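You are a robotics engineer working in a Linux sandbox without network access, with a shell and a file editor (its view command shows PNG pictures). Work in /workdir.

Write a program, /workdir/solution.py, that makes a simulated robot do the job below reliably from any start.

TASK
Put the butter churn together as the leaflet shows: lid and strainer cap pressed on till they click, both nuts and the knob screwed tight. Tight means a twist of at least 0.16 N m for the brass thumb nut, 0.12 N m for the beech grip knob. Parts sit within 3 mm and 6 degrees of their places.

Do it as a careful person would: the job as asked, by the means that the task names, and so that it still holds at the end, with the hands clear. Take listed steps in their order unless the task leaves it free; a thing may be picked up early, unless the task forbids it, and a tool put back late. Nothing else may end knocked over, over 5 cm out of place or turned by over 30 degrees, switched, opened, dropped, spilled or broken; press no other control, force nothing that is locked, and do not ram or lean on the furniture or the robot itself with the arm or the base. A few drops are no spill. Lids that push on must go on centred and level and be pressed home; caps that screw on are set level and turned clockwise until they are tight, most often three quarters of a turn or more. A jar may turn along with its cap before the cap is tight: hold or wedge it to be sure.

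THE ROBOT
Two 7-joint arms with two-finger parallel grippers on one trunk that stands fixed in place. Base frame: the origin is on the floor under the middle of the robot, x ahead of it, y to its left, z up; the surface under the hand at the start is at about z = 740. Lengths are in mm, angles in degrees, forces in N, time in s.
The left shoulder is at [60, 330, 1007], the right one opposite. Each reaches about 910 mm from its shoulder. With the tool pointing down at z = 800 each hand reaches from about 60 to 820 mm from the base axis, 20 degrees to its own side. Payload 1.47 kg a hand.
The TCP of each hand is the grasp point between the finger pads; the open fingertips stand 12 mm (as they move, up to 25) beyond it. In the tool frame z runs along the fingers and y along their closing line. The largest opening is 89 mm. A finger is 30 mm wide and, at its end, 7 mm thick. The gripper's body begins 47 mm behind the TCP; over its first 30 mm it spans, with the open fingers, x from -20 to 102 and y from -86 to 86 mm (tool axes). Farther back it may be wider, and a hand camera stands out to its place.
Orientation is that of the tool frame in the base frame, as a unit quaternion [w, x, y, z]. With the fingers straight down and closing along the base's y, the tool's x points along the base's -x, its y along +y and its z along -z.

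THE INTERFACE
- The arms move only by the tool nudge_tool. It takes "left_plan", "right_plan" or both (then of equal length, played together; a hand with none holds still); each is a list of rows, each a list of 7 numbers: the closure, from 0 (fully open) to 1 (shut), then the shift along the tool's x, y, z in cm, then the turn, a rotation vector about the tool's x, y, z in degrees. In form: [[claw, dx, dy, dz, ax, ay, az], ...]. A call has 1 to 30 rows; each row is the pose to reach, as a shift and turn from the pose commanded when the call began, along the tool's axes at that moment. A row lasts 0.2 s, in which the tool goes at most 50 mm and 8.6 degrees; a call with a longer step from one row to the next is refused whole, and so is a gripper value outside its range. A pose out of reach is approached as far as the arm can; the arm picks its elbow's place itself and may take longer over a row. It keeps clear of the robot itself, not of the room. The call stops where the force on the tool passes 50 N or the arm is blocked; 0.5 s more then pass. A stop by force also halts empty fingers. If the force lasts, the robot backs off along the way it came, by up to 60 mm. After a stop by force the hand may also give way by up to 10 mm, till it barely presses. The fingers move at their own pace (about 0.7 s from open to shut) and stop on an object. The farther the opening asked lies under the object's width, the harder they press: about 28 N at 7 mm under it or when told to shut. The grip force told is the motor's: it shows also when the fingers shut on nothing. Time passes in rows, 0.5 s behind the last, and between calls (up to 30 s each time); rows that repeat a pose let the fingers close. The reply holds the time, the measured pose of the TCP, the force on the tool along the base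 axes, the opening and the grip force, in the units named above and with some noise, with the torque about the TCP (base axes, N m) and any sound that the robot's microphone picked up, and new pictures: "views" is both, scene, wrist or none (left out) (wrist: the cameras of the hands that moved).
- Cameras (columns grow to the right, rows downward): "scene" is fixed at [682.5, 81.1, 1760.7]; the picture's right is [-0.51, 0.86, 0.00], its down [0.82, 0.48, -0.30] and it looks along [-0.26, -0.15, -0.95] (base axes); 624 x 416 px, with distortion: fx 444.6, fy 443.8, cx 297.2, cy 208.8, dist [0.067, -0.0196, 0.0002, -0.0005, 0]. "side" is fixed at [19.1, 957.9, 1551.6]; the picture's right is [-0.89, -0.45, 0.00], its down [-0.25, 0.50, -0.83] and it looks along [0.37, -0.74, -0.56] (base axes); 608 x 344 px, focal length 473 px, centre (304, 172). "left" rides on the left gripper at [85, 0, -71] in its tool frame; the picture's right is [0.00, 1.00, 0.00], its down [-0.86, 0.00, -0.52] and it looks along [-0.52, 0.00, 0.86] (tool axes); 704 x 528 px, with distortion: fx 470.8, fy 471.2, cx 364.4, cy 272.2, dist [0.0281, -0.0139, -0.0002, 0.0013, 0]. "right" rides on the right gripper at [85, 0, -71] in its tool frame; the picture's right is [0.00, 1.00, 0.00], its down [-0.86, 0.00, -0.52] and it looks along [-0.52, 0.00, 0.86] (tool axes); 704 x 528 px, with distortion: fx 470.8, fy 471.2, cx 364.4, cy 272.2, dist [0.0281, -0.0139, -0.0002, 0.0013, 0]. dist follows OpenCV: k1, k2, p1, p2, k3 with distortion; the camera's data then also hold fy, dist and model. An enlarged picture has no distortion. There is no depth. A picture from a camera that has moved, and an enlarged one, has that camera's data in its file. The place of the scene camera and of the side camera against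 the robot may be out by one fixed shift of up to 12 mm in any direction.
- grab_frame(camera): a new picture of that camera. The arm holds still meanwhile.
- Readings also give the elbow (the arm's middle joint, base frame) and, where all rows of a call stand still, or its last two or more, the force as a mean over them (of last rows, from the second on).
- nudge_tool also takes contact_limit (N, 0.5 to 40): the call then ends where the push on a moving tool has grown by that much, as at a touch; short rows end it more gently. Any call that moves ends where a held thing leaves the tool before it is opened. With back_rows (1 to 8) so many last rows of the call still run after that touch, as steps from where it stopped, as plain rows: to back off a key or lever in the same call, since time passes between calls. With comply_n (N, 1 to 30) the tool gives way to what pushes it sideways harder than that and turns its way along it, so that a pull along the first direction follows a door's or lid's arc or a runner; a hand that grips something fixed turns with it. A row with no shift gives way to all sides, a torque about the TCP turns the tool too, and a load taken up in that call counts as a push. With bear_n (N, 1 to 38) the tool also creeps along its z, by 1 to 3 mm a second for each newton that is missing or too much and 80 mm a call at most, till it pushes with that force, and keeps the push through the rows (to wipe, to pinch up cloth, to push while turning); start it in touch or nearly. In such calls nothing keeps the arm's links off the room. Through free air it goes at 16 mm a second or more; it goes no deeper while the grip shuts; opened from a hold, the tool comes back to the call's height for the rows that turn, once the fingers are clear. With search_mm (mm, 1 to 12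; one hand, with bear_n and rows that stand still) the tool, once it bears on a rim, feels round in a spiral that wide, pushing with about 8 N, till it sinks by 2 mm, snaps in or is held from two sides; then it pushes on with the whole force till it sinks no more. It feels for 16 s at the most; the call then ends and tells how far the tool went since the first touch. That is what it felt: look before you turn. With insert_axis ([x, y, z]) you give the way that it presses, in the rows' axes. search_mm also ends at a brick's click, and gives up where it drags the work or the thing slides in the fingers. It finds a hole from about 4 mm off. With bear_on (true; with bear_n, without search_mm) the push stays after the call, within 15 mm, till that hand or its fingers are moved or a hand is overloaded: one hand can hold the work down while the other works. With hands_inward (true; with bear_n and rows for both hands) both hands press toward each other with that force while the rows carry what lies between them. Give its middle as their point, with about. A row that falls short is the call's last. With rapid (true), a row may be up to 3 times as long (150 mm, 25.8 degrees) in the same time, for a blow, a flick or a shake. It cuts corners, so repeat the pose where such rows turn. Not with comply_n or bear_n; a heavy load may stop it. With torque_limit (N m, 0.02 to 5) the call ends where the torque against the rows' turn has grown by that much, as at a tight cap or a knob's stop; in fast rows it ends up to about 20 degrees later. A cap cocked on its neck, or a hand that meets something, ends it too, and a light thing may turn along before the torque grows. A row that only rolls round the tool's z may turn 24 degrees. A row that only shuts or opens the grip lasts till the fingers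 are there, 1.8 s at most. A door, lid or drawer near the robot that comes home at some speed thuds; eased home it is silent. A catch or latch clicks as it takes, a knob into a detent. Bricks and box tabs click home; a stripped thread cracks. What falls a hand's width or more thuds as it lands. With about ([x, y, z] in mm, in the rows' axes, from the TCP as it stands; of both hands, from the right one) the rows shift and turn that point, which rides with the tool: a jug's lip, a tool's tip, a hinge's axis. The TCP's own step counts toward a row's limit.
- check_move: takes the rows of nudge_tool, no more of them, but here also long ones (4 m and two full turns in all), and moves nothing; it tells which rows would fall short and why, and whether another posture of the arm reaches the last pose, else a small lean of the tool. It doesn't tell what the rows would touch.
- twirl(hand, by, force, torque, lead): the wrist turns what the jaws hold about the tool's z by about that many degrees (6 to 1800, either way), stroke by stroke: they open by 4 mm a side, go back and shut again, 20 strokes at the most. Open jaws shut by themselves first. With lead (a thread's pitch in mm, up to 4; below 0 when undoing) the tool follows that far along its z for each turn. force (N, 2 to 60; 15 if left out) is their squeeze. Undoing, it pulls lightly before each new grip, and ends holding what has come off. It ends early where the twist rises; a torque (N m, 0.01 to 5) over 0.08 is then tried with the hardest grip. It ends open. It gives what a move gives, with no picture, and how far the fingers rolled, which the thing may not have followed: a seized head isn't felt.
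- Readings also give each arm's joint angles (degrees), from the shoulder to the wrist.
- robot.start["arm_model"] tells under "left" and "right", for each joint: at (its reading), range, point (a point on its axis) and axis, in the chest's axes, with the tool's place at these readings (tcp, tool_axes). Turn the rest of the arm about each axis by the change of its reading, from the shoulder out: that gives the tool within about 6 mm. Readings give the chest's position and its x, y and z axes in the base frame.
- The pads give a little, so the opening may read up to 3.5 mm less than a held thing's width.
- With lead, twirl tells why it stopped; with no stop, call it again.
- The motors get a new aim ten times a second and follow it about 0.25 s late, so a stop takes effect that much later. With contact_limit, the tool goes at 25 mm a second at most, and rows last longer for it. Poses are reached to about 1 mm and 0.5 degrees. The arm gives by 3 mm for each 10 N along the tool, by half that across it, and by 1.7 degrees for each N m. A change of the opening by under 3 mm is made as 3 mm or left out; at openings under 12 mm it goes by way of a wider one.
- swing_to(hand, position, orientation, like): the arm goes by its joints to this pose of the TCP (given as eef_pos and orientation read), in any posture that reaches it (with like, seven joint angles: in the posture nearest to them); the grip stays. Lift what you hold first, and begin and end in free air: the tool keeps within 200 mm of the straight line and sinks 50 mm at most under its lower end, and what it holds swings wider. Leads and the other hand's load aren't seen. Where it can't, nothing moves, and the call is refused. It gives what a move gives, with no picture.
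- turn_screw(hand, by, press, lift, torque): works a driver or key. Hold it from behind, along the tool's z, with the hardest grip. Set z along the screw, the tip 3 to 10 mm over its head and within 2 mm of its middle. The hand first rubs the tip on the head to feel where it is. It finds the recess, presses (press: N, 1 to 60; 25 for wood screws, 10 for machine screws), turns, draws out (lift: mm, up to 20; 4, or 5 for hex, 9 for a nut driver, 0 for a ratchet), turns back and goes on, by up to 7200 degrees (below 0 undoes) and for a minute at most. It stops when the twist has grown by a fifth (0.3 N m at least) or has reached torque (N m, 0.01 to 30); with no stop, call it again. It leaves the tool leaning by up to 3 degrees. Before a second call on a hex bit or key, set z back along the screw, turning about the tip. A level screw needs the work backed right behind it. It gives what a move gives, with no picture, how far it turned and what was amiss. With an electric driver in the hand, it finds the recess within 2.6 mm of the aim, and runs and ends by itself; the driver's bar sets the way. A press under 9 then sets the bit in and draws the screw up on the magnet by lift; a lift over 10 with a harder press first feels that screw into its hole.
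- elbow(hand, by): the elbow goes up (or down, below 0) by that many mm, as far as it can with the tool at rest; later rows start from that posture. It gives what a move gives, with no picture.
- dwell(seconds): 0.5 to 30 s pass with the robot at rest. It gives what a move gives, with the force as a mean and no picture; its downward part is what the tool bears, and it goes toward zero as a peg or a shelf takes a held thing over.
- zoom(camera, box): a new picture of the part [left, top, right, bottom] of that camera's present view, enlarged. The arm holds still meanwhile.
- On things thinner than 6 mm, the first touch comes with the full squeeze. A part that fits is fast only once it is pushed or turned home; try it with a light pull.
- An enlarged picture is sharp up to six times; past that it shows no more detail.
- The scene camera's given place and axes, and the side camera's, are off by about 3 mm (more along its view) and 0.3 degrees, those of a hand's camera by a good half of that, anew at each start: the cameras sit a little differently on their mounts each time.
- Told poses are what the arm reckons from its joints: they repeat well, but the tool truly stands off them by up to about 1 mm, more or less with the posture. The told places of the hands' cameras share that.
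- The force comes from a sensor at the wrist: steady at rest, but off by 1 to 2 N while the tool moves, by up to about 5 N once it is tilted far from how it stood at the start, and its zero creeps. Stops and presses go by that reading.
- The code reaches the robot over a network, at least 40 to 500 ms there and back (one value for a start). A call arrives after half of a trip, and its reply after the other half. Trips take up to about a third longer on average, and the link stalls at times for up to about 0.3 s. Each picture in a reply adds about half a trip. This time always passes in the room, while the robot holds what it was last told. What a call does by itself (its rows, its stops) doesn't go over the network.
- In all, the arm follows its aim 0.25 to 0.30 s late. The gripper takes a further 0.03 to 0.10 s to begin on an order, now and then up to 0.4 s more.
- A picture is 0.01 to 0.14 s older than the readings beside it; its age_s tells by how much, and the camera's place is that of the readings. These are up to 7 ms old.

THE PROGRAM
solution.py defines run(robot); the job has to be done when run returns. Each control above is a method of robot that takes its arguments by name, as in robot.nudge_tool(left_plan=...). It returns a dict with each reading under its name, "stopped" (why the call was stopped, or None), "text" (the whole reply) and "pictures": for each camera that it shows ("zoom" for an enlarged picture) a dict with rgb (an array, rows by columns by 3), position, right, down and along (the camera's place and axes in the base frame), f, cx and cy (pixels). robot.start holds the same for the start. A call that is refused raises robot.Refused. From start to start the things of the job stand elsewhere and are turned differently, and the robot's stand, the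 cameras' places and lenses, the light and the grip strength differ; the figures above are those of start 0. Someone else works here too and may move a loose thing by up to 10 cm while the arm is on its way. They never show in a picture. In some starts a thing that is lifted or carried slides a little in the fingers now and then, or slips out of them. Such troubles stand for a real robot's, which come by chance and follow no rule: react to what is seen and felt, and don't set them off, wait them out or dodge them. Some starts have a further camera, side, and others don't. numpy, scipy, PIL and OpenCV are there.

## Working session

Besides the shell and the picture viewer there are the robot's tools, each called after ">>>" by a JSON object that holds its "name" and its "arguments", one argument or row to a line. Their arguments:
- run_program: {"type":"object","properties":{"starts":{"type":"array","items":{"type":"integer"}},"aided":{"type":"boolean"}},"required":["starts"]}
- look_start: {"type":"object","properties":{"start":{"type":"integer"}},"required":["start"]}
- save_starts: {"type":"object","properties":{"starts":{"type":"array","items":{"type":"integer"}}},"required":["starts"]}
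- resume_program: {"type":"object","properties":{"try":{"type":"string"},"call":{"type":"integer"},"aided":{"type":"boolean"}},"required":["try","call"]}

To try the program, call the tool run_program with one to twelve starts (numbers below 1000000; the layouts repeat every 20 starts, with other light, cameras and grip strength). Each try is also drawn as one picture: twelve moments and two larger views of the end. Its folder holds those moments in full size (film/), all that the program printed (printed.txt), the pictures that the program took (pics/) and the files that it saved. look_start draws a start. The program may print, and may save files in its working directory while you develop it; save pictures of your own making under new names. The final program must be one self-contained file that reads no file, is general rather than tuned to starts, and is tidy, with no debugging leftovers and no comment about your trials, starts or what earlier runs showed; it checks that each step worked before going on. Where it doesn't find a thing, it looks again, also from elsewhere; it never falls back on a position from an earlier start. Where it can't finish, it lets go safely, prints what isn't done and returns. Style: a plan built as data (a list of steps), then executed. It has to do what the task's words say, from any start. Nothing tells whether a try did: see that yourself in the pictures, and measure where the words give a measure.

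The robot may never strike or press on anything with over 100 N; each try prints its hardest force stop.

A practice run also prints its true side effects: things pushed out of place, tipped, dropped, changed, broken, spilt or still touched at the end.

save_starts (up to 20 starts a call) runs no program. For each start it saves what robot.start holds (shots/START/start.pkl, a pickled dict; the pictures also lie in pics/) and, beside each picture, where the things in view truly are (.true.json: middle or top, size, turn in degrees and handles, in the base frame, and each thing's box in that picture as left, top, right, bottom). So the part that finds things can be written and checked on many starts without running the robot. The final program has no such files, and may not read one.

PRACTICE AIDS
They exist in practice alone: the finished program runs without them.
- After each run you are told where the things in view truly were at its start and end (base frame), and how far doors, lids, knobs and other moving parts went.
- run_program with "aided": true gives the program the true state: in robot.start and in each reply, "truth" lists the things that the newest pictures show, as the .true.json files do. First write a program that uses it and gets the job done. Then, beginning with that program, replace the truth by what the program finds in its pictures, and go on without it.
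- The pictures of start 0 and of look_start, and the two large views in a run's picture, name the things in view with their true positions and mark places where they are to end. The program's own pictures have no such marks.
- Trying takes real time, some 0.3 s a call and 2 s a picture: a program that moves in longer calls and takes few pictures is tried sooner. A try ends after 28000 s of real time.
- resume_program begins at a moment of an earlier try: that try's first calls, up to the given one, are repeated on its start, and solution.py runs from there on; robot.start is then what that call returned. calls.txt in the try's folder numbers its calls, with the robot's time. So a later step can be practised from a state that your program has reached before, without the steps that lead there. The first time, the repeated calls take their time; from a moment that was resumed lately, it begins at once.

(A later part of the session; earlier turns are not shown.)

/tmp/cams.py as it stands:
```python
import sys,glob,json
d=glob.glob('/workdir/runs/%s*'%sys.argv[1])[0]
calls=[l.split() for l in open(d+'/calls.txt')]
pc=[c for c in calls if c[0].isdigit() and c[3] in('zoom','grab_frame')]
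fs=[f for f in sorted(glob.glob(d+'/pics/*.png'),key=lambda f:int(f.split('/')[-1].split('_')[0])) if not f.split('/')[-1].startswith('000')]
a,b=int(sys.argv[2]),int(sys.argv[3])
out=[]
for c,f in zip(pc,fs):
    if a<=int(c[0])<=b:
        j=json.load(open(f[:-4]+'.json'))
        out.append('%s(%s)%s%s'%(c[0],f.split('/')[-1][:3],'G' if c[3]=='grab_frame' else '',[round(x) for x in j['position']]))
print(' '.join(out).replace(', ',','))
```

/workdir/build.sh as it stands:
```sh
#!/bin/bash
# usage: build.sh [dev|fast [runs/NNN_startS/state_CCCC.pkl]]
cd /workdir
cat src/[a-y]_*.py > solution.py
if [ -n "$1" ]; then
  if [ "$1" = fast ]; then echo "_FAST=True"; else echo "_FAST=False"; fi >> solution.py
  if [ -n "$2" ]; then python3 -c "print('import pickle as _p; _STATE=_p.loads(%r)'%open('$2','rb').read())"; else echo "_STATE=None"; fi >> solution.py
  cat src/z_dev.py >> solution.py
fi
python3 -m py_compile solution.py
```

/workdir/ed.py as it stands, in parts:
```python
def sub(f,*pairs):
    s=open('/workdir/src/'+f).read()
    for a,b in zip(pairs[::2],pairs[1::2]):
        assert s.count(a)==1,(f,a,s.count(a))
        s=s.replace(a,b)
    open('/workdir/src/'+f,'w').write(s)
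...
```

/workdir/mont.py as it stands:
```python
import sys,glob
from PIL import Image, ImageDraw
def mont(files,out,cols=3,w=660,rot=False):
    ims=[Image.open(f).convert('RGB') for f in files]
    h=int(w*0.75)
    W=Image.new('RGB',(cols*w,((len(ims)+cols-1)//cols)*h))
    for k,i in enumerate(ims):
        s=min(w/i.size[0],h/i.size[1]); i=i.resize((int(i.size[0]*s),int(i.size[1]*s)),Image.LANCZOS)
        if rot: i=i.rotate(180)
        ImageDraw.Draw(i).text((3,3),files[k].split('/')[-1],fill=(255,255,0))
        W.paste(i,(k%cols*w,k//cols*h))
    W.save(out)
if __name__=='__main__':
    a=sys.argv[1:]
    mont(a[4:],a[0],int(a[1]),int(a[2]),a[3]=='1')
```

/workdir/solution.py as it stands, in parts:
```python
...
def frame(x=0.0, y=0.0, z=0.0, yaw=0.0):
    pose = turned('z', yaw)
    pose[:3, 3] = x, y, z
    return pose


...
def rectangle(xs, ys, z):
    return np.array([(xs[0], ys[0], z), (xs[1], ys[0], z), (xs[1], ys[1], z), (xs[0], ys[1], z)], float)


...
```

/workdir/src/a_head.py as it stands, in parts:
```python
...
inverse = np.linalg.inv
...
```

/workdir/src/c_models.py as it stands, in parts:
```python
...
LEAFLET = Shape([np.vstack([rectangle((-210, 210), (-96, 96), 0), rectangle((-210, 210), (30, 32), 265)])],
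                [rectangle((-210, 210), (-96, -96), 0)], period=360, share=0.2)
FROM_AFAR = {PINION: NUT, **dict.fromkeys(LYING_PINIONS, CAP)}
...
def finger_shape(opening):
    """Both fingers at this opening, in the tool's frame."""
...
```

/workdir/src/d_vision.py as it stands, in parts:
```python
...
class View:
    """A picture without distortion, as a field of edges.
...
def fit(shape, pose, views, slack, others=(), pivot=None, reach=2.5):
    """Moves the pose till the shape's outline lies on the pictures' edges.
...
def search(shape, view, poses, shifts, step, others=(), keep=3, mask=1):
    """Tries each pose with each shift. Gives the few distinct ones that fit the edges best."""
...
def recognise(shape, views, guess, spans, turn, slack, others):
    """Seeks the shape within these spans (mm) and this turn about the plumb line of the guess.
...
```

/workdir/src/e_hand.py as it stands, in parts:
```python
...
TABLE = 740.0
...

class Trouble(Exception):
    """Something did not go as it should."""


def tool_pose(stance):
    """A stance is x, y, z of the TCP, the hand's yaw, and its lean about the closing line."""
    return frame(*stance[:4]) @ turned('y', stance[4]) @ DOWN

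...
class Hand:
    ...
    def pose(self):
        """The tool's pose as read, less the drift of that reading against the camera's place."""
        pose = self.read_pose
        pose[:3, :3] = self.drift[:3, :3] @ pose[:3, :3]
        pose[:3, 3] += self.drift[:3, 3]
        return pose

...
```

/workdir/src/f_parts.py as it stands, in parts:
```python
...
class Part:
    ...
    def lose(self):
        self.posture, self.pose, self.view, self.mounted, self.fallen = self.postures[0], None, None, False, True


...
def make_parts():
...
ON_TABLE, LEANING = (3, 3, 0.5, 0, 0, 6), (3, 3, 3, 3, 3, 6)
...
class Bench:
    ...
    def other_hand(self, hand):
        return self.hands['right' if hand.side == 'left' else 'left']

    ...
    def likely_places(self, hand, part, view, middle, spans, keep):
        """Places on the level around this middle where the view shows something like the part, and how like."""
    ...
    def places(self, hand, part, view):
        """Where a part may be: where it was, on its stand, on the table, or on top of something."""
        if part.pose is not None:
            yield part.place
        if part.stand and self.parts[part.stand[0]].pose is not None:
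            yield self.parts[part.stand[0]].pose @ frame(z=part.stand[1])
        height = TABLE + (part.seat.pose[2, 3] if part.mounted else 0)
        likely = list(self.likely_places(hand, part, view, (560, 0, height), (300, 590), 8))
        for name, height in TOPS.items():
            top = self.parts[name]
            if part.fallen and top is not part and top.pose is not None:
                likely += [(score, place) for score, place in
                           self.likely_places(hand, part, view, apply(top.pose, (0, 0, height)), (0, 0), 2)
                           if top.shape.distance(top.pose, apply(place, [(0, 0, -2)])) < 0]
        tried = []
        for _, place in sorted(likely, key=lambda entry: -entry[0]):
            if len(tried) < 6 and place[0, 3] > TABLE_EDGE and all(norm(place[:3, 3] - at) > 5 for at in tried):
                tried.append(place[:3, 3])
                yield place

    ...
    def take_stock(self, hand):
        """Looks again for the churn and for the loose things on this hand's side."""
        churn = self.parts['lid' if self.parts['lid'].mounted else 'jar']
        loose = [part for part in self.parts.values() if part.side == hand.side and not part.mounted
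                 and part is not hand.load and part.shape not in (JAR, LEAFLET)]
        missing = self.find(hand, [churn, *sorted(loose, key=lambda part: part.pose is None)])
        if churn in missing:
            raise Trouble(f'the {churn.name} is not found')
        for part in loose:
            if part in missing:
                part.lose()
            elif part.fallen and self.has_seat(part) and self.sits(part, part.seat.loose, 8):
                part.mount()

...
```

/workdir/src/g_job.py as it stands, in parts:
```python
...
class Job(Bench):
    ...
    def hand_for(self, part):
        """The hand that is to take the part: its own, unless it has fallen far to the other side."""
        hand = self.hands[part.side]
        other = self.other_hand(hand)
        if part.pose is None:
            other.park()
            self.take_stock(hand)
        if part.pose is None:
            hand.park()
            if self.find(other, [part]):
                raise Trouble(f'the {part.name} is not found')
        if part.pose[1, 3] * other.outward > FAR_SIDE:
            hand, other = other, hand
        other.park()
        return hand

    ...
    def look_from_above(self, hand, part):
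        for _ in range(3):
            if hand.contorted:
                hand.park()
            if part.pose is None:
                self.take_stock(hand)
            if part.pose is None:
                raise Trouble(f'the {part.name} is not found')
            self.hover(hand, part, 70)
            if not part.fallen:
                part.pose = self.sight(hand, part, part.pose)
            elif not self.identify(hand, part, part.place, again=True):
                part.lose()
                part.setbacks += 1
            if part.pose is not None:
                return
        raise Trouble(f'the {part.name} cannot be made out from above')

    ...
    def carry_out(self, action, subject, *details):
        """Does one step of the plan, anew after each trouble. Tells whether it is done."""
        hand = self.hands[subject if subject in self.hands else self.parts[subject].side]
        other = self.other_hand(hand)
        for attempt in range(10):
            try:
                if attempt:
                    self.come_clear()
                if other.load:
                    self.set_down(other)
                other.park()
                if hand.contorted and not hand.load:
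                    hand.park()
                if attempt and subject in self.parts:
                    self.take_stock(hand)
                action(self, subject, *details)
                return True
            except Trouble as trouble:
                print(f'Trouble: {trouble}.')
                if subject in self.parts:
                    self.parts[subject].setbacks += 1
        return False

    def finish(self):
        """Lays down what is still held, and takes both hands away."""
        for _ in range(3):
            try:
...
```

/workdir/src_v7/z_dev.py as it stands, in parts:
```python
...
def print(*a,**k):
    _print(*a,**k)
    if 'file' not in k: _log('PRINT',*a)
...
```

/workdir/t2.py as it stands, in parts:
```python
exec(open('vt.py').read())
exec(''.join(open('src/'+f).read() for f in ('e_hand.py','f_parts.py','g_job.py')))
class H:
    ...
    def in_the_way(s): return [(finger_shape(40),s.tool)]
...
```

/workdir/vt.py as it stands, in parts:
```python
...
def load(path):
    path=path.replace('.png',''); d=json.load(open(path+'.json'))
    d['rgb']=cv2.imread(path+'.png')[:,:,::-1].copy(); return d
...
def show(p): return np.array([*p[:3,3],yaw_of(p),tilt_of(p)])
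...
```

View /tmp/m1.png

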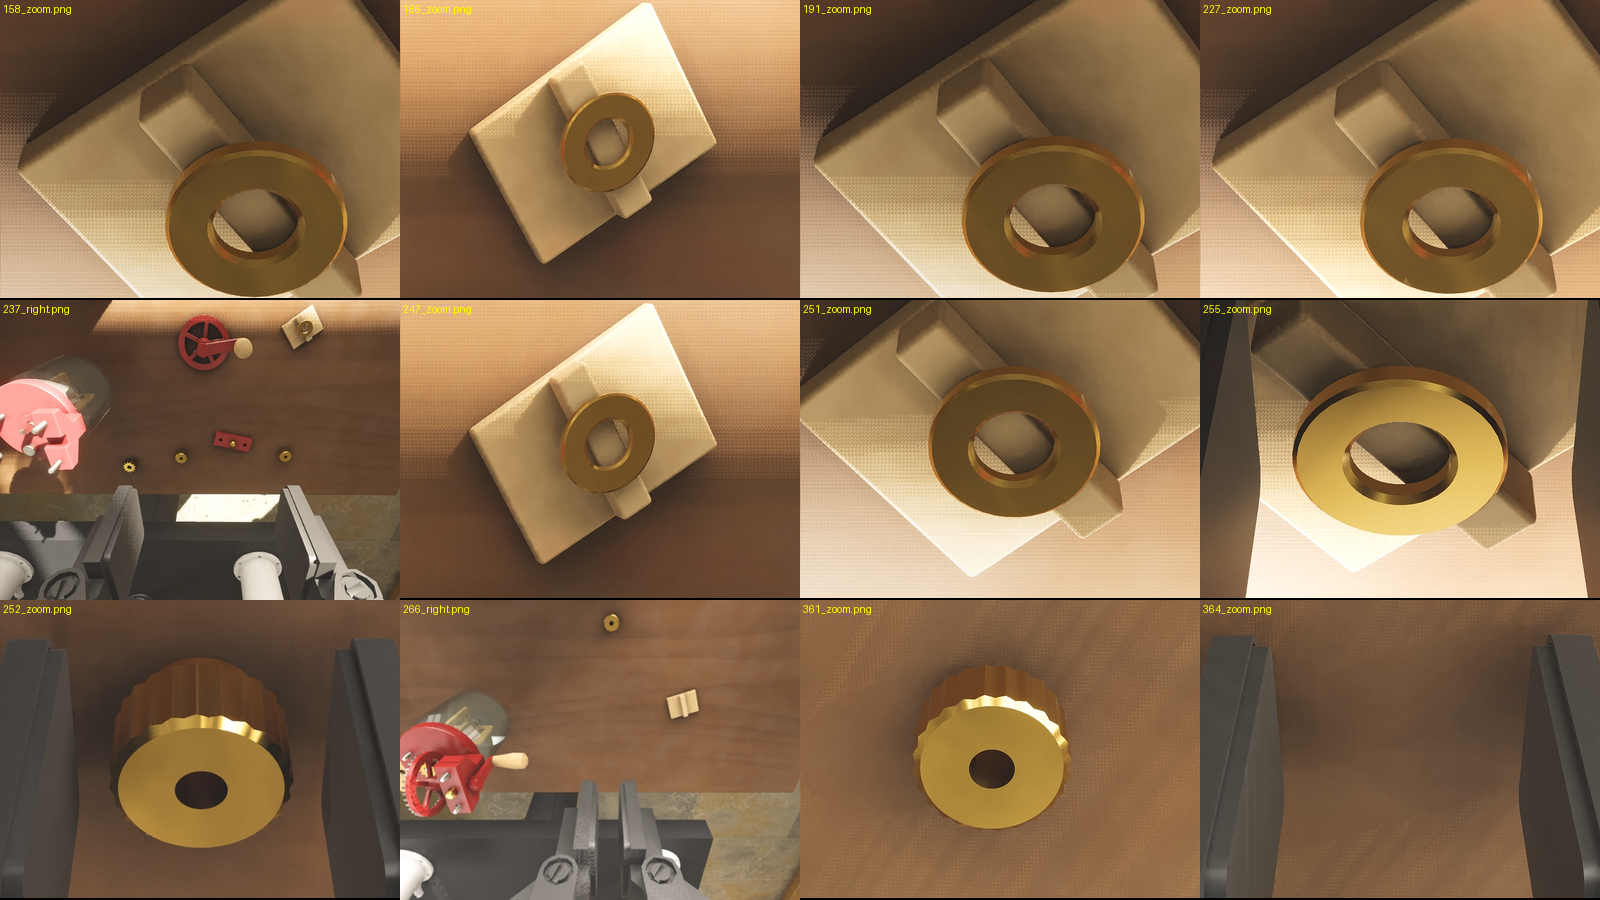

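```bash
cd /workdir && python3 /tmp/cams.py 075_start236 1 40 && cp -r src src_v8 && python3 - <<'E'
from ed import *
sub('e_hand.py', '''class Trouble(Exception):
    """Something did not go as it should."""
''', '''class Trouble(Exception):
    """Something did not go as it should."""


class Missing(Trouble):
    """A part is not found from any of the lookouts."""
''')
sub('f_parts.py', '''        if part.stand and self.parts[part.stand[0]].pose is not None:
            yield self.parts[part.stand[0]].pose @ frame(z=part.stand[1])
        height = TABLE + (part.seat.pose[2, 3] if part.mounted else 0)
''', '''        height = TABLE + (part.seat.pose[2, 3] if part.mounted else 0)
        if part.stand and self.parts[part.stand[0]].pose is not None:
            yield self.parts[part.stand[0]].pose @ frame(z=part.stand[1])
        elif part.stand and not part.fallen:
            height += part.stand[1]
''', "raise Trouble(f'the {churn.name} is not found')", "raise Missing(f'the {churn.name} is not found')")
s=open('src/g_job.py').read()
print(s.count("raise Trouble(f'the {part.name} is not found')"))
s=s.replace("raise Trouble(f'the {part.name} is not found')","raise Missing(f'the {part.name} is not found')")
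open('src/g_job.py','w').write(s)
sub('g_job.py', '''                part.lose()
                part.setbacks += 1
            if part.pose is not None:
                return
''', '''                part.lose()
            if part.pose is not None:
                return
            part.setbacks += 1
''', '''        other = self.other_hand(hand)
        for attempt in range(10):
''', '''        other, searches = self.other_hand(hand), 0
        for attempt in range(10):
''', '''                    self.parts[subject].setbacks += 1
        return False
''', '''                    self.parts[subject].setbacks += 1
                searches += isinstance(trouble, Missing)
                if searches == 3:
                    break
        return False
''')
E
./build.sh; diff final_candidate_2.py solution.py
```

```text
7(009)G[305,-190,1201] 9(011)G[305,-191,1201] 10(012)[305,-191,1201] 11(013)[305,-191,1201] 12(015)[305,-191,1201] 13(016)[305,-191,1201] 14(017)[305,-191,1201] 15(019)[305,-191,1201] 16(020)[305,-191,1201] 17(021)[305,-191,1201] 18(022)[305,-191,1201] 19(023)[305,-191,1201] 20(024)[305,-191,1201] 21(025)[305,-191,1201] 22(027)[305,-191,1201] 23(028)[305,-191,1201] 24(029)[305,-191,1201] 25(030)[305,-191,1201] 26(031)[305,-191,1201] 27(032)[305,-191,1201] 28(033)[305,-191,1201] 29(035)[305,-191,1201] 30(036)[305,-191,1201] 31(037)[305,-191,1201] 35(043)G[685,-200,1201] 36(044)[685,-200,1201] 37(045)[685,-200,1201] 38(046)[685,-200,1201] 39(047)[685,-200,1201] 40(048)[685,-200,1201]
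3
475a476,479
> class Missing(Trouble):
>     """A part is not found from any of the lookouts."""
> 
> 
1069a1074
>         height = TABLE + (part.seat.pose[2, 3] if part.mounted else 0)
1072c1077,1078
<         height = TABLE + (part.seat.pose[2, 3] if part.mounted else 0)
---
>         elif part.stand and not part.fallen:
>             height += part.stand[1]
1116c1122
<             raise Trouble(f'the {churn.name} is not found')
---
>             raise Missing(f'the {churn.name} is not found')
1190c1196
<                 raise Trouble(f'the {part.name} is not found')
---
>                 raise Missing(f'the {part.name} is not found')
1236c1242
<                 raise Trouble(f'the {part.name} is not found')
---
>                 raise Missing(f'the {part.name} is not found')
1242d1247
<                 part.setbacks += 1
1244a1250
>             part.setbacks += 1
1493c1499
<                 raise Trouble(f'the {part.name} is not found')
---
>                 raise Missing(f'the {part.name} is not found')
1581c1587
<         other = self.other_hand(hand)
---
>         other, searches = self.other_hand(hand), 0
1598a1605,1607
>                 searches += isinstance(trouble, Missing)
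>                 if searches == 3:
>                     break
```

```bash
cd /workdir && p=runs/075_start236/pics; python3 mont.py /tmp/m1.png 8 200 0 $(ls $p/0{11..48}_*.png $p/{164..186}_*.png 2>/dev/null)
```

```text
(no output)
```

View /tmp/m1.png

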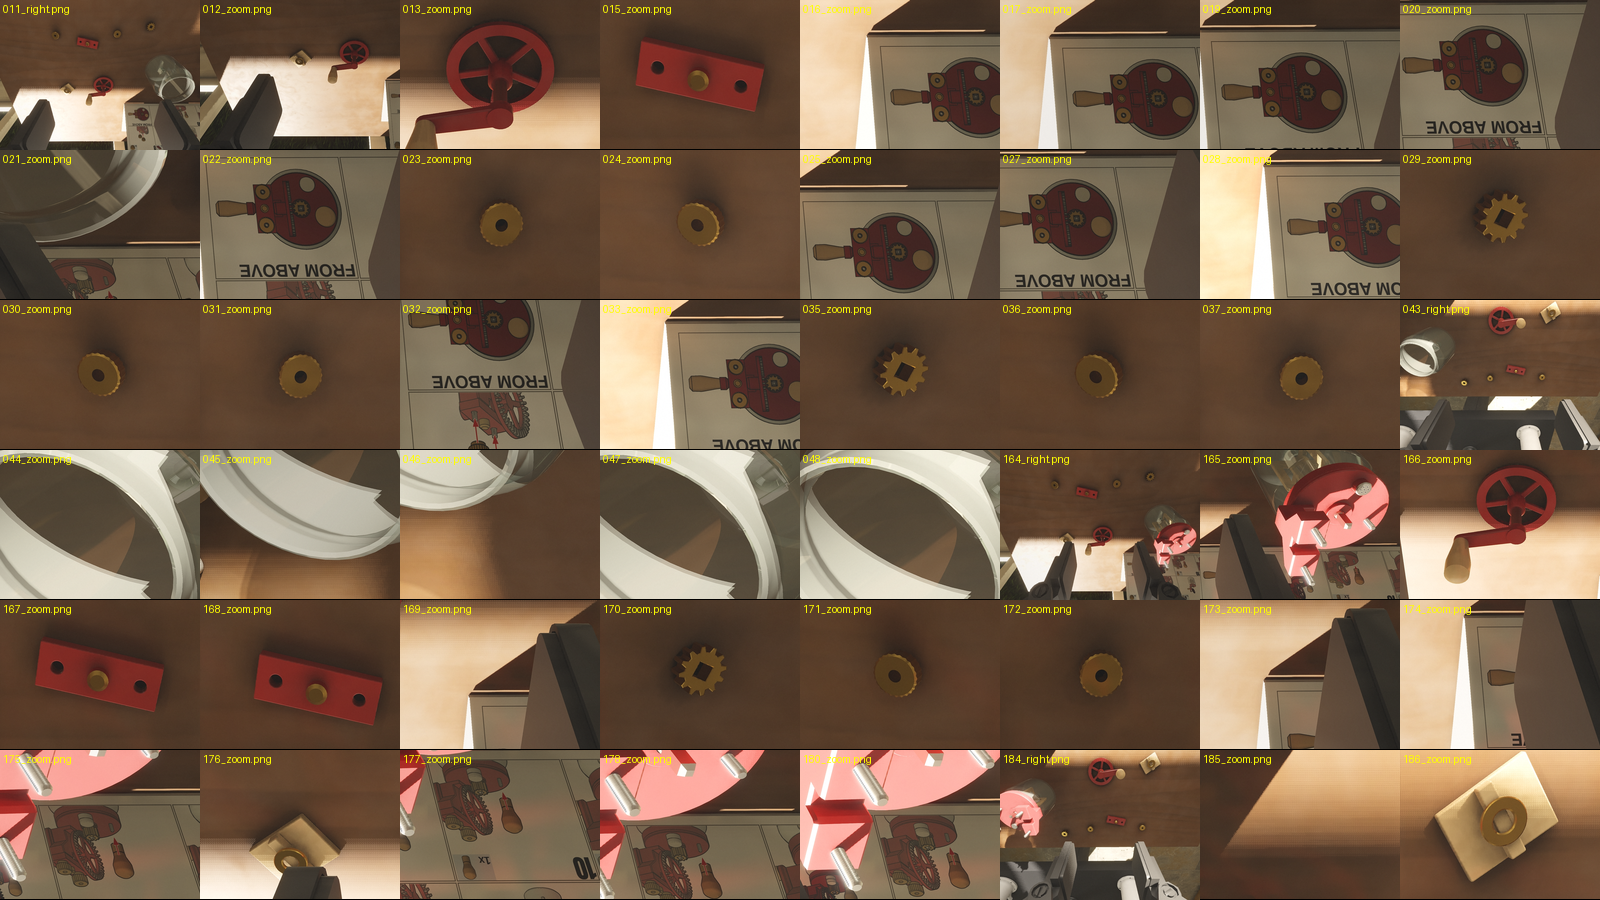

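```bash
cd /workdir && python3 - <<'E'
import glob,re,collections
D=collections.defaultdict(dict)
for f in sorted(glob.glob('runs/0[4-7]*/log.txt')):
    s=int(re.search(r'start(\d+)',f).group(1)); t=open(f).read()
    if 'STEP survey' not in t: continue
    m=re.search(r'found leaflet ([\d.]+) \[\s*([-\d.]+)\s+([-\d.]+)\s+[-\d.]+\s+([-\d.]+)',t)
    D[s%20][s]='%s:(%.0f,%.0f,%.0f)'%(m.group(1),*map(float,m.groups()[1:])) if m else 'none'
for k in sorted(D): print(k,' '.join('%d=%s'%kv for kv in D[k].items()))
E
cat t2.py | head -60; sed -n 1,60p vt.py
```

```text
0 0=0.87:(801,-19,-91) 200=0.85:(804,-20,-92) 220=0.88:(802,-20,-91) 300=0.90:(802,-19,-92)
1 1=0.86:(770,-37,-91) 201=0.84:(768,-38,-91) 221=0.85:(770,-36,-91) 301=0.80:(767,-38,-91)
2 2=0.83:(818,-42,-95) 202=0.79:(823,-44,-95) 222=0.86:(818,-43,-95) 302=0.86:(819,-44,-95)
3 103=0.73:(818,-33,-96) 3=0.78:(818,-32,-96) 223=0.79:(824,-31,-96) 303=0.79:(820,-32,-96)
4 4=0.80:(795,8,-85) 204=0.83:(791,11,-85) 224=0.83:(794,7,-85) 304=0.85:(789,9,-85)
5 5=0.84:(839,-75,-100) 205=0.79:(837,-73,-100) 305=0.82:(839,-74,-100) 225=0.83:(839,-73,-100)
6 6=0.58:(829,100,-90) 206=0.57:(829,101,-90)
7 7=0.53:(839,-25,-76) 207=0.53:(839,-25,-76) 227=0.67:(850,-65,-75)
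8 108=0.67:(838,-37,-97) 128=0.75:(834,-37,-97) 8=0.74:(833,-36,-97) 208=0.69:(834,-37,-98) 228=0.68:(834,-35,-98)
9 129=0.65:(832,99,-78) 9=0.62:(830,97,-78) 209=0.66:(827,101,-78)
10 130=0.75:(851,-4,-95) 10=0.69:(852,-4,-95) 110=0.75:(851,-1,-95) 210=0.73:(853,1,-95) 230=0.70:(853,-4,-95)
11 131=0.72:(837,17,-92) 11=0.73:(834,18,-92) 211=0.70:(834,19,-92)
12 132=0.78:(824,31,-82) 12=0.79:(823,31,-82) 112=0.78:(824,31,-82) 212=0.77:(828,31,-83)
13 133=0.84:(817,-70,-98) 13=0.83:(814,-70,-98) 213=0.85:(815,-70,-98)
14 114=0.88:(826,-26,-94) 14=0.77:(826,-25,-93) 214=0.87:(826,-27,-93)
15 115=0.72:(849,-40,-101) 15=0.71:(849,-40,-101) 215=0.71:(847,-42,-101)
16 116=0.56:(818,114,-90) 16=0.52:(820,42,-90) 216=0.57:(818,114,-90)
17 117=0.73:(831,-23,-95) 17=0.78:(828,-25,-95) 217=0.76:(830,-22,-95)
18 118=0.83:(849,-41,-93) 218=0.79:(848,-41,-93)
19 119=0.64:(858,26,-92) 219=0.66:(856,32,-92)
exec(open('vt.py').read())
exec(''.join(open('src/'+f).read() for f in ('e_hand.py','f_parts.py','g_job.py')))
class H:
    load=None
    def __init__(s,tool,side): s.tool,s.side=tool,side; s.outward=1 if side=='left' else -1; s.easy_yaw=160.*s.outward
    def in_the_way(s): return [(finger_shape(40),s.tool)]
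    reaches=Hand.reaches; shoulder=Hand.shoulder
def bench(run,n):
    b=Job.__new__(Job); b.parts=make_parts(); b.hands={}
    fs=[f for f in sorted(glob.glob(f'runs/{run}/state_*.pkl')) if int(f[-8:-4])<=n]
    st=pickle.load(open(fs[-1],'rb'))
    for k,(pose,m,c,*x) in st['parts'].items(): b.parts[k].pose,b.parts[k].mounted=pose,m
    return b
def overviews(run,n,side,k=3):
    return [int(l.split()[0]) for l in open(f'runs/{run}/calls.txt') if l.split()[0].isdigit() and int(l.split()[0])>n+1 and 'grab_frame' in l][:k]
if __name__=='__main__':
  for run,n,name,xy in [('041_start1',119,'washer',(537,-300)),('041_start6',123,'washer',(731,-263)),('041_start4',123,'washer',(586,-174)),('041_start5',119,'washer',(505,-71)),('041_start0',616,'pinion',(356,-202)),
     ('041_start0',890,'first nut',(562,-67)),('041_start2',1319,'second nut',(570,-300)),('041_start4',347,'first nut',(340,-27)),('041_start6',1098,'first nut',(394,-172)),('041_start6',1740,'strainer cap',(511,485)),('041_start6',2163,'knob',(578,196))]:
    b=bench(run,n); part=b.parts[name]; part.lose(); out=[]
    for c in overviews(run,n,part.side):
        v,tool=cview(run,c,part.side); h=H(tool,part.side); t=time.time()
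        pl=list(b.places(h,part,v)); d=[round(math.dist(p[:2,3],xy)) for p in pl]
        out.append((c,bool(v.shows(v.project(np.array([*xy,745.])),10)),next((i for i,x in enumerate(d) if x<12),None),round(time.time()-t,1)))
    print(run,name,out)
import json,glob,os,sys,time
exec(''.join(open('/workdir/src/'+f).read() for f in ('a_head.py','b_shape.py','c_models.py','d_vision.py')))
SHAPES={k:globals()[k.upper()] for k in 'jar dasher lid washer pinion wheel bar nut cap knob block rest leaflet'.split()}
np.set_printoptions(precision=2,suppress=True,linewidth=170)
from PIL import Image,ImageDraw
def load(path):
    path=path.replace('.png',''); d=json.load(open(path+'.json'))
    d['rgb']=cv2.imread(path+'.png')[:,:,::-1].copy(); return d
NAMES={'glass churn jar':'jar','beech dasher':'dasher','brass washer':'washer','brass pinion':'pinion','crank wheel':'wheel','red bearing bar':'bar','red churn lid':'lid','brass thumb nut':'nut','white strainer cap':'cap','beech grip knob':'knob','washer rest':'rest','dasher block':'block','leaflet':'leaflet'}
def tpose(t):
    k=NAMES[t['name']]; off={'lid':5.5,'wheel':11.5}.get(k,0); a=np.radians(t['yaw'])
    return k,frame(t['centre'][0]-off*np.cos(a),t['centre'][1]-off*np.sin(a),t['foot_top_z'][0],t['yaw'])
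def truths(path):
    d=json.load(open(path.replace('.png','')+'.true.json')); d=d['things'] if isinstance(d,dict) else d
    return [tpose(t) for t in d if t['name'] in NAMES]
def overlay(view,items,crop=True,w=640,h=480,text='',n=260):
    im=np.clip(view.rgb,0,255).astype(np.uint8); allp=[]
    for it in items:
        shape,pose=it[:2]; others=it[2] if len(it)>2 else ()
        _,px,nr=view.edge_points(shape,pose,n,others); allp.append(px)
    P=np.vstack(allp); P=P[view.shows(P)] if view.shows(P).any() else np.array([[0,0],view.size])
    lo,hi=(P.min(0)-10,P.max(0)+10) if crop else (np.zeros(2),view.size)
    s=min(w/(hi-lo)[0],h/(hi-lo)[1]); c=(lo+hi)/2
    M=np.array([[s,0,w/2-s*c[0]],[0,s,h/2-s*c[1]]]); out=cv2.warpAffine(im,M,(w,h),flags=cv2.INTER_CUBIC)
    for px,col in zip(allp,[(0,255,0),(0,255,255),(255,0,255),(255,255,0)]*9):
        for p in px@M[:,:2].T+M[:,2]:
            if abs(p).max()<5000: cv2.circle(out,(int(p[0]*16),int(p[1]*16)),14,col,-1,cv2.LINE_AA,4)
    cv2.putText(out,text,(4,16),0,0.5,(255,255,0),1,cv2.LINE_AA); return out
def sheet(ims,cols=3,out='/tmp/m.png'):
    ims=list(ims); ims+= [np.zeros_like(ims[0])]*(-len(ims)%cols)
    Image.fromarray(np.vstack([np.hstack(ims[i:i+cols]) for i in range(0,len(ims),cols)])).save(out)
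def show(p): return np.array([*p[:3,3],yaw_of(p),tilt_of(p)])
import pickle
from pk import pic
def rview(run,n):
    """calibrated view and tool pose for call n of a run"""
    d=glob.glob('/workdir/runs/%s*'%run)[0]; st=pickle.load(open(sorted(glob.glob(d+'/state_*.pkl'))[-1],'rb'))
    f=pic(run,n); p=load(f); AX=('right','down','along')
    cam=frame(*p['position']); cam[:3,:3]=Rotation.from_matrix(np.transpose([p[a] for a in AX])).as_matrix()
    side=p.get('of') or p.get('camera')
    return p,cam,st
def cview(run,n,side):
    p,cam,st=rview(run,n); h=st['hands'][side]; tool=cam@inverse(h['mount']); c=tool@h['camera_fix']@h['mount']
    return View({**p,**dict(zip(('right','down','along'),c[:3,:3].T)),'position':c[:3,3]}),tool
```

```bash
cd /workdir && for n in rest block; do grep -h "found $n" runs/0[4-7]*/log.txt | awk '{print $5}' | sort -n | awk -v n=$n '{a[NR]=$1} END{printf "%s n=%d:",n,NR; for(i=1;i<=25;i++) printf " %s",a[i]; print " med",a[int(NR/2)]}'; done; cat > /tmp/lf.py <<'E'
__name__='x'; exec(open('t2.py').read())
import pickle
AX=('right','down','along')
st=pickle.load(open(sorted(glob.glob('runs/073_start227/state_*.pkl'))[-1],'rb')); mount=st['hands']['right']['mount']
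def V(f):
    p=load(f); cam=frame(*p['position']); cam[:3,:3]=Rotation.from_matrix(np.transpose([p[a] for a in AX])).as_matrix()
    return View(p),cam@inverse(mount)
P='runs/075_start236/pics/'
b=Job.__new__(Job); b.parts=make_parts(); b.hands={}
v,tool=V(P+'011_right.png'); h=H(tool,'right'); h.in_the_way=lambda:[(finger_shape(88.8),tool)]
lf=b.parts['leaflet']
for s,pl in sorted(b.likely_places(h,lf,v,(560,0,740),(300,590),8),key=lambda e:-e[0]): print('%.2f'%s,show(pl), '%.2f'%fit(LEAFLET,pl,[v],ON_TABLE,h.in_the_way())[1])
pl=next(b.places(h,lf,v)); z,_=V(P+'012_zoom.png')
print([(round(s,2),show(p)) for p,s in recognise(LEAFLET,[z],pl,(10,10,0),6,ON_TABLE,h.in_the_way())])
E
python3 /tmp/lf.py
```

```text
rest n=539: 0.42 0.45 0.48 0.52 0.52 0.53 0.53 0.53 0.54 0.54 0.54 0.54 0.54 0.56 0.60 0.61 0.61 0.62 0.62 0.63 0.63 0.63 0.63 0.64 0.64 med 0.85
block n=361: 0.40 0.40 0.40 0.40 0.40 0.40 0.40 0.41 0.41 0.41 0.41 0.41 0.41 0.41 0.41 0.41 0.41 0.41 0.41 0.41 0.41 0.42 0.42 0.42 0.42 med 0.60
0.35 [ 739.25 -319.63  739.99  -91.7     0.  ] 0.38
0.34 [ 746.35 -318.37  739.93  -89.9     0.  ] 0.38
0.32 [ 753.76 -317.59  739.97  -92.1     0.  ] 0.36
0.31 [813.84 134.62 739.97 -87.63   0.  ] 0.35
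0.31 [ 731.   -320.64  740.02  -92.7     0.  ] 0.33
0.24 [ 754.87 -316.64  739.99  -95.18    0.  ] 0.36
0.13 [ 694.59 -330.01  740.    -75.82    0.  ] 0.15
0.13 [ 750.07 -334.84  740.01  -96.08    0.  ] 0.14
[(0.38, array([ 743.46, -318.98,  739.97,  -91.92,    0.  ])), (0.34, array([ 746.37, -318.4 ,  739.96,  -90.75,    0.  ])), (0.24, array([ 747.45, -317.55,  739.99,  -94.99,    0.  ])), (0.43, array([ 743.44, -319.02,  739.97,  -91.92,    0.  ])), (0.32, array([ 739.35, -319.56,  739.99,  -91.47,    0.  ]))]
```

```bash
cd /workdir && python3 - <<'E'
import glob,re,math,collections
for name in ('block','rest','jar'):
  bad=[];good=[]
  for f in sorted(glob.glob('runs/0[4-7]*/log.txt')):
    for l in open(f):
        m=re.search(r'found %s ([\d.]+) \[\s*([-\d.]+)\s+([-\d.]+).*TRUE \[\s*([-\d.]+)\s+([-\d.]+)'%name,l)
        if m:
            s,x,y,X,Y=map(float,m.groups())
            (bad if math.hypot(x-X,y-Y)>10 else good).append((s,f.split('/')[1],l.split()[0],round(x-X),round(y-Y)))
  print(name,len(good),len(bad),'low good',[g[0] for g in sorted(good)[:20]]); print('  bad',sorted(bad)[::-1][:14])
E
grep -h "found block" runs/0[4-7]*/log.txt | awk '$5<0.43' | sed 's/  */ /g' | cut -c1-60 | awk 'NR%4==0' | head
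```

```text
block 292 29 low good [0.4, 0.41, 0.41, 0.41, 0.41, 0.41, 0.42, 0.42, 0.42, 0.42, 0.42, 0.42, 0.42, 0.42, 0.43, 0.43, 0.43, 0.43, 0.43, 0.44]
  bad [(0.74, '063_start303', '1006', -12, 2), (0.65, '044_start9', '607', -128, 297), (0.58, '051_start2', '270', 10, -5), (0.56, '048_start3', '563', -134, 197), (0.5, '051_start2', '326', 10, -6), (0.49, '051_start0', '64', -11, 1), (0.47, '051_start1', '305', -121, 421), (0.47, '051_start1', '208', -121, 421), (0.46, '048_start3', '516', -128, 205), (0.45, '048_start3', '650', -138, -436), (0.45, '048_start103', '835', -136, -438), (0.45, '048_start103', '740', -136, -438), (0.44, '051_start5', '322', 10, -4), (0.43, '044_start9', '572', -121, 302)]
rest 306 1 low good [0.45, 0.48, 0.52, 0.52, 0.53, 0.53, 0.53, 0.54, 0.54, 0.54, 0.54, 0.54, 0.61, 0.63, 0.64, 0.64, 0.65, 0.67, 0.68, 0.69]
  bad [(0.56, '041_start6', '1262', -396, 338)]
jar 185 0 low good [0.32, 0.34, 0.35, 0.35, 0.35, 0.35, 0.36, 0.37, 0.37, 0.38, 0.38, 0.38, 0.39, 0.39, 0.39, 0.39, 0.39, 0.4, 0.4, 0.4]
  bad []
 396 581 found block 0.41 [342.9 580. 740.1 0.1 0. ] TRUE [3
 104 169 found block 0.42 [462.9 158. 740.1 21.6 0. ] TRUE [
 240 403 found block 0.40 [359.9 572.9 740.1 90.1 0. ] TRUE 
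 126 226 found block 0.42 [410.6 184.4 740.5 35.8 0. ] TRUE 
 412 890 found block 0.42 [386.8 174.6 739.9 72.1 0. ] TRUE 
 141 251 found block 0.40 [358.9 575. 740. 0.1 0. ] TRUE [46
1159 2328 found block 0.41 [463.9 157.6 740.3 21.7 0. ] TRUE
1522 3066 found block 0.41 [446.3 158.7 741.3 83.7 0. ] TRUE
```

```bash
cd /workdir && python3 - <<'E'
from ed import *
sub('c_models.py', "[rectangle((-210, 210), (-96, -96), 0)], period=360, share=0.2)", "[rectangle((-210, 210), (-96, -96), 0)], period=360, share=0.47)")
E
./build.sh fast && echo "del PLAN[6:]" >> solution.py
```

```text
(no output)
```

>>> {"name": "run_program", "arguments": {
  "starts": [236,207,16,206],
  "aided": true
}}

```text
start 236: the program ran to its end; ended at 276 s after 157 calls; force stops 0; side effects: none; picture: runs/076_start236/film.png
truly, at the start (base frame, mm): glass churn jar middle [542.0, 25.0, 811.0], turned -96.0 degrees; beech dasher middle [494.0, 226.0, 828.0], turned -65.0 degrees; brass washer middle [639.0, -344.0, 755.0], turned -54.0 degrees; brass pinion middle [388.0, -42.0, 748.0], turned -111.0 degrees; crank wheel middle [619.0, -204.0, 795.0], turned -81.0 degrees; red bearing bar middle [442.0, -246.0, 749.0], turned -13.0 degrees; red churn lid middle [635.0, 275.0, 786.0], turned -90.0 degrees; brass thumb nut middle [410.0, -147.0, 748.0], turned -56.0 degrees; brass thumb nut middle [414.0, -349.0, 748.0], turned -98.0 degrees; white strainer cap middle [408.0, 225.0, 748.0], turned -86.0 degrees; beech grip knob middle [478.0, 389.0, 768.0], turned -87.0 degrees; dasher block middle [494.0, 226.0, 753.0], turned -85.0 degrees
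truly, at the end (base frame, mm): glass churn jar middle [542.0, 25.0, 811.0], turned -96.0 degrees; beech dasher middle [542.0, 25.0, 830.0], turned 1.0 degrees; brass washer middle [542.0, 25.0, 892.0], turned 14.0 degrees; brass pinion middle [388.0, -42.0, 748.0], turned -111.0 degrees; crank wheel middle [619.0, -204.0, 795.0], turned -81.0 degrees; red bearing bar middle [442.0, -246.0, 749.0], turned -13.0 degrees; red churn lid middle [542.0, 20.0, 917.0], turned -89.0 degrees; brass thumb nut middle [410.0, -147.0, 748.0], turned -56.0 degrees; brass thumb nut middle [414.0, -349.0, 748.0], turned -98.0 degrees; white strainer cap middle [408.0, 225.0, 748.0], turned -86.0 degrees; beech grip knob middle [478.0, 389.0, 768.0], turned -87.0 degrees; dasher block middle [494.0, 226.0, 753.0], turned -85.0 degrees; washer rest middle [639.0, -344.0, 747.0], turned -54.0 degrees
The churn is put together.

start 207: the program ran to its end; ended at 223 s after 138 calls; force stops 0; side effects: none; picture: runs/076_start207/film.png
truly, at the start (base frame, mm): glass churn jar middle [512.0, 25.0, 811.0], turned -62.0 degrees; beech dasher middle [427.0, 218.0, 828.0], turned -54.0 degrees; brass washer middle [614.0, -311.0, 755.0], turned -110.0 degrees; brass pinion middle [416.0, -173.0, 748.0], turned -51.0 degrees; crank wheel middle [603.0, -167.0, 795.0], turned -74.0 degrees; red bearing bar middle [440.0, -288.0, 749.0], turned 33.0 degrees; red churn lid middle [614.0, 217.0, 786.0], turned -83.0 degrees; brass thumb nut middle [482.0, -203.0, 748.0], turned -114.0 degrees; brass thumb nut middle [553.0, -309.0, 748.0], turned -104.0 degrees; white strainer cap middle [422.0, 350.0, 748.0], turned -108.0 degrees; beech grip knob middle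 [588.0, 381.0, 768.0], turned -116.0 degrees; dasher block middle [427.0, 218.0, 753.0], turned -74.0 degrees
truly, at the end (base frame, mm): glass churn jar middle [512.0, 25.0, 811.0], turned -62.0 degrees; beech dasher middle [512.0, 25.0, 830.0], turned 0.0 degrees; brass washer middle [512.0, 24.0, 892.0], turned -15.0 degrees; brass pinion middle [416.0, -173.0, 748.0], turned -51.0 degrees; crank wheel middle [603.0, -167.0, 795.0], turned -74.0 degrees; red bearing bar middle [440.0, -288.0, 749.0], turned 33.0 degrees; red churn lid middle [512.0, 20.0, 917.0], turned -91.0 degrees; brass thumb nut middle [482.0, -203.0, 748.0], turned -114.0 degrees; brass thumb nut middle [553.0, -309.0, 748.0], turned -104.0 degrees; white strainer cap middle [422.0, 350.0, 748.0], turned -108.0 degrees; beech grip knob middle [588.0, 381.0, 768.0], turned -116.0 degrees; dasher block middle [426.0, 218.0, 753.0], turned -74.0 degrees; washer rest middle [614.0, -311.0, 747.0], turned -110.0 degrees
The churn is put together.

start 16: the program ran to its end; ended at 266 s after 134 calls; force stops 0; side effects: none; picture: runs/076_start16/film.png
truly, at the start (base frame, mm): glass churn jar middle [542.0, 25.0, 811.0], turned -96.0 degrees; beech dasher middle [494.0, 226.0, 828.0], turned -65.0 degrees; brass washer middle [639.0, -344.0, 755.0], turned -54.0 degrees; brass pinion middle [388.0, -42.0, 748.0], turned -111.0 degrees; crank wheel middle [619.0, -204.0, 795.0], turned -81.0 degrees; red bearing bar middle [442.0, -246.0, 749.0], turned -13.0 degrees; red churn lid middle [635.0, 275.0, 786.0], turned -90.0 degrees; brass thumb nut middle [410.0, -147.0, 748.0], turned -56.0 degrees; brass thumb nut middle [414.0, -349.0, 748.0],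 turned -98.0 degrees; white strainer cap middle [408.0, 225.0, 748.0], turned -86.0 degrees; beech grip knob middle [478.0, 389.0, 768.0], turned -87.0 degrees; dasher block middle [494.0, 226.0, 753.0], turned -85.0 degrees
truly, at the end (base frame, mm): glass churn jar middle [542.0, 24.0, 811.0], turned -95.0 degrees; beech dasher middle [542.0, 25.0, 830.0], turned 0.0 degrees; brass washer middle [542.0, 24.0, 892.0], turned 16.0 degrees; brass pinion middle [388.0, -42.0, 748.0], turned -111.0 degrees; crank wheel middle [619.0, -204.0, 795.0], turned -81.0 degrees; red bearing bar middle [442.0, -246.0, 749.0], turned -13.0 degrees; red churn lid middle [542.0, 20.0, 917.0], turned -89.0 degrees; brass thumb nut middle [410.0, -147.0, 748.0], turned -56.0 degrees; brass thumb nut middle [414.0, -349.0, 748.0], turned -98.0 degrees; white strainer cap middle [408.0, 225.0, 748.0], turned -86.0 degrees; beech grip knob middle [478.0, 389.0, 768.0], turned -87.0 degrees; dasher block middle [493.0, 227.0, 753.0], turned -84.0 degrees; washer rest middle [639.0, -344.0, 747.0], turned -54.0 degrees
The churn is put together.

start 206: the program ran to its end; ended at 210 s after 134 calls; force stops 0; side effects: none; picture: runs/076_start206/film.png
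truly, at the start (base frame, mm): glass churn jar middle [522.0, -12.0, 811.0], turned -74.0 degrees; beech dasher middle [412.0, 182.0, 828.0], turned -34.0 degrees; brass washer middle [737.0, -296.0, 755.0], turned -80.0 degrees; brass pinion middle [402.0, -29.0, 748.0], turned -63.0 degrees; crank wheel middle [619.0, -201.0, 795.0], turned -75.0 degrees; red bearing bar middle [384.0, -225.0, 749.0], turned 21.0 degrees; red churn lid middle [611.0, 233.0, 786.0], turned -115.0 degrees; brass thumb nut middle [386.0, -156.0, 748.0], turned -62.0 degrees; brass thumb nut middle [543.0, -350.0, 748.0], turned -126.0 degrees; white strainer cap middle [436.0, 360.0, 748.0], turned -103.0 degrees; beech grip knob middle [584.0, 373.0, 768.0], turned -66.0 degrees; dasher block middle [412.0, 182.0, 753.0], turned -54.0 degrees
truly, at the end (base frame, mm): glass churn jar middle [523.0, -12.0, 811.0], turned -74.0 degrees; beech dasher middle [523.0, -12.0, 830.0], turned 1.0 degrees; brass washer middle [523.0, -12.0, 892.0], turned -12.0 degrees; brass pinion middle [402.0, -29.0, 748.0], turned -63.0 degrees; crank wheel middle [619.0, -201.0, 795.0], turned -75.0 degrees; red bearing bar middle [384.0, -225.0, 749.0], turned 21.0 degrees; red churn lid middle [523.0, -17.0, 917.0], turned -89.0 degrees; brass thumb nut middle [386.0, -156.0, 748.0], turned -62.0 degrees; brass thumb nut middle [543.0, -350.0, 748.0], turned -126.0 degrees; white strainer cap middle [436.0, 360.0, 748.0], turned -103.0 degrees; beech grip knob middle [584.0, 373.0, 768.0], turned -66.0 degrees; dasher block middle [412.0, 183.0, 753.0], turned -54.0 degrees
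The churn is put together.
```

```bash
cd /workdir && for s in 236 207 16 206; do echo == $s; ./lg 076_start$s 150 | grep -E "(found|none) +(leaflet|rest|washer|block)|choose washer|MISS|miss " | cut -c1-130; done; ./build.sh && cp solution.py final_candidate_3.py
```

```text
== 236
 10 14 none leaflet 0.45 [817.5 136. 739.9 -88.9 0. ] 
 11 14 none leaflet 0.39 [746.1 -318.3 739.9 -90. 0. ] 
 12 14 none leaflet 0.44 [739.1 -319.5 740. -91.8 0. ] 
 13 14 none leaflet 0.45 [753.7 -317.4 740. -92.2 0. ] 
 14 14 none leaflet 0.41 [730.5 -320.6 740. -92.6 0. ] 
 15 14 none leaflet 0.18 [694.4 -328.7 740. -72. 0. ] 
 18 14 found rest 0.74 [639.5 -343.1 740.1 -54. 0. ] 
 19 14 found washer 0.84 [639.5 -343.1 754.1 -54.2 0. ] TRUE [639. -344. 754. -54. 0.]
 30 42 none leaflet 0.45 [494.6 -134. 740. -90. 0. ] 
 31 42 none leaflet 0.44 [494.6 -125.2 740. -90. 0. ] 
 32 42 none leaflet 0.46 [494.6 -85.1 740. -90. 0. ] 
 33 42 none leaflet 0.44 [494.6 -104.9 740. -90. 0. ] 
 34 42 none leaflet 0.43 [494.5 -44.8 739.9 -90. 0. ] 
 35 42 none leaflet 0.41 [459.4 -79.8 740. -90.2 0. ] 
 39 53 none leaflet 0.27 [731.5 -314.9 740. -89.1 0. ] 
 40 53 none leaflet 0.22 [734.2 -334.8 740. -88.1 0. ] 
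 41 53 none leaflet 0.17 [759.6 -339.8 740. -98.9 0. ] 
 42 53 none leaflet 0.22 [749.9 -340.1 740. -91.2 0. ] 
 43 53 none leaflet 0.21 [744.7 -324.9 740. -91.9 0. ] 
 44 53 none leaflet 0.18 [765. -335. 740. -96.5 0. ] 
 48 63 found leaflet 0.55 [399. -350.4 740.1 -89.8 0. ] 
 58 81 found block 0.49 [500.3 226.3 740.1 5.6 0. ] TRUE [494. 226. 740. -85. 0.]
 79 129 miss ('dasher', ([0.4, 0.1, 0.6]))
 104 178 miss ('lid', ([0. , 0.1, 1.6]))
 128 223 choose washer tilt 0 [18.0] [639.5 -343.1 776.5 -164.2 0. ]
 131 228 choose washer tilt 0 [18.0] [639.8 -345.2 776.6 -164.6 0. ]
 145 255 miss ('washer', ([0.2, 0.9, 2.9]))
== 207
 9 11 found leaflet 0.52 [838.6 -25.2 740.3 -75.6 0. ] 
 12 11 found rest 0.61 [616.1 -311.6 740.2 70.5 0. ] 
 13 11 found washer 0.80 [615.9 -311.3 754.2 70.5 0. ] TRUE [614. -311. 754. -110. 0.]
 29 38 found block 0.46 [429. 218.9 740. 16.4 0. ] TRUE [427. 218. 740. -74. 0.]
 50 79 miss ('dasher', ([-0.7, 0.8, 0.4]))
 80 136 miss ('lid', ([-0.1, 0.4, 2.1]))
 109 179 choose washer tilt 0 [18.0] [615.9 -311.3 776.7 -179.5 0. ]
 112 184 choose washer tilt 0 [18.0] [616.7 -312.1 776.4 -179.9 0. ]
 126 207 miss ('washer', ([0.5, 0.5, 2.5]))
== 16
 9 14 found leaflet 0.58 [819.8 36.6 740. -89.7 0. ] 
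 12 14 found rest 0.78 [638.6 -345.8 740.4 125.7 0. ] 
 13 14 found washer 0.80 [638.5 -345.7 754.4 125.2 0. ] TRUE [639. -344. 754. -54. 0.]
 30 52 found block 0.48 [501.3 224.8 740.1 5.4 0. ] TRUE [494. 226. 740. -85. 0.]
 51 103 miss ('dasher', ([0.2, 0.5, 1.1]))
 76 155 miss ('lid', ([-0.2, 0.5, 1.2]))
 105 210 choose washer tilt 0 [18.0] [638.5 -345.7 776.8 -164.8 0. ]
 108 215 choose washer tilt 0 [18.0] [640.3 -343.8 776.6 -165.1 0. ]
 122 244 miss ('washer', ([0.6, 0.2, 3.1]))
== 206
 9 12 found leaflet 0.57 [829. 100.8 739.9 -90.4 0. ] 
 12 12 found rest 0.79 [736.7 -295.1 740.2 99.7 0. ] 
 13 12 found washer 0.69 [736.5 -295.1 754.2 99.8 0. ] TRUE [737. -296. 754. -80. 0.]
 29 39 found block 0.66 [409.6 182.9 740. 35.8 0. ] TRUE [412. 182. 740. -54. 0.]
 50 80 miss ('dasher', ([0.5, -0.2, 0.1]))
 75 121 miss ('lid', ([0. , 0.1, 2.3]))
 103 164 choose washer tilt 0 [18.0] [736.5 -295.1 776.7 -150.2 0. ]
 107 170 choose washer tilt 0 [18.0] [738.7 -296.4 776.6 -150.4 0. ]
 122 193 miss ('washer', ([0.4, 0.1, 6. ]))
```

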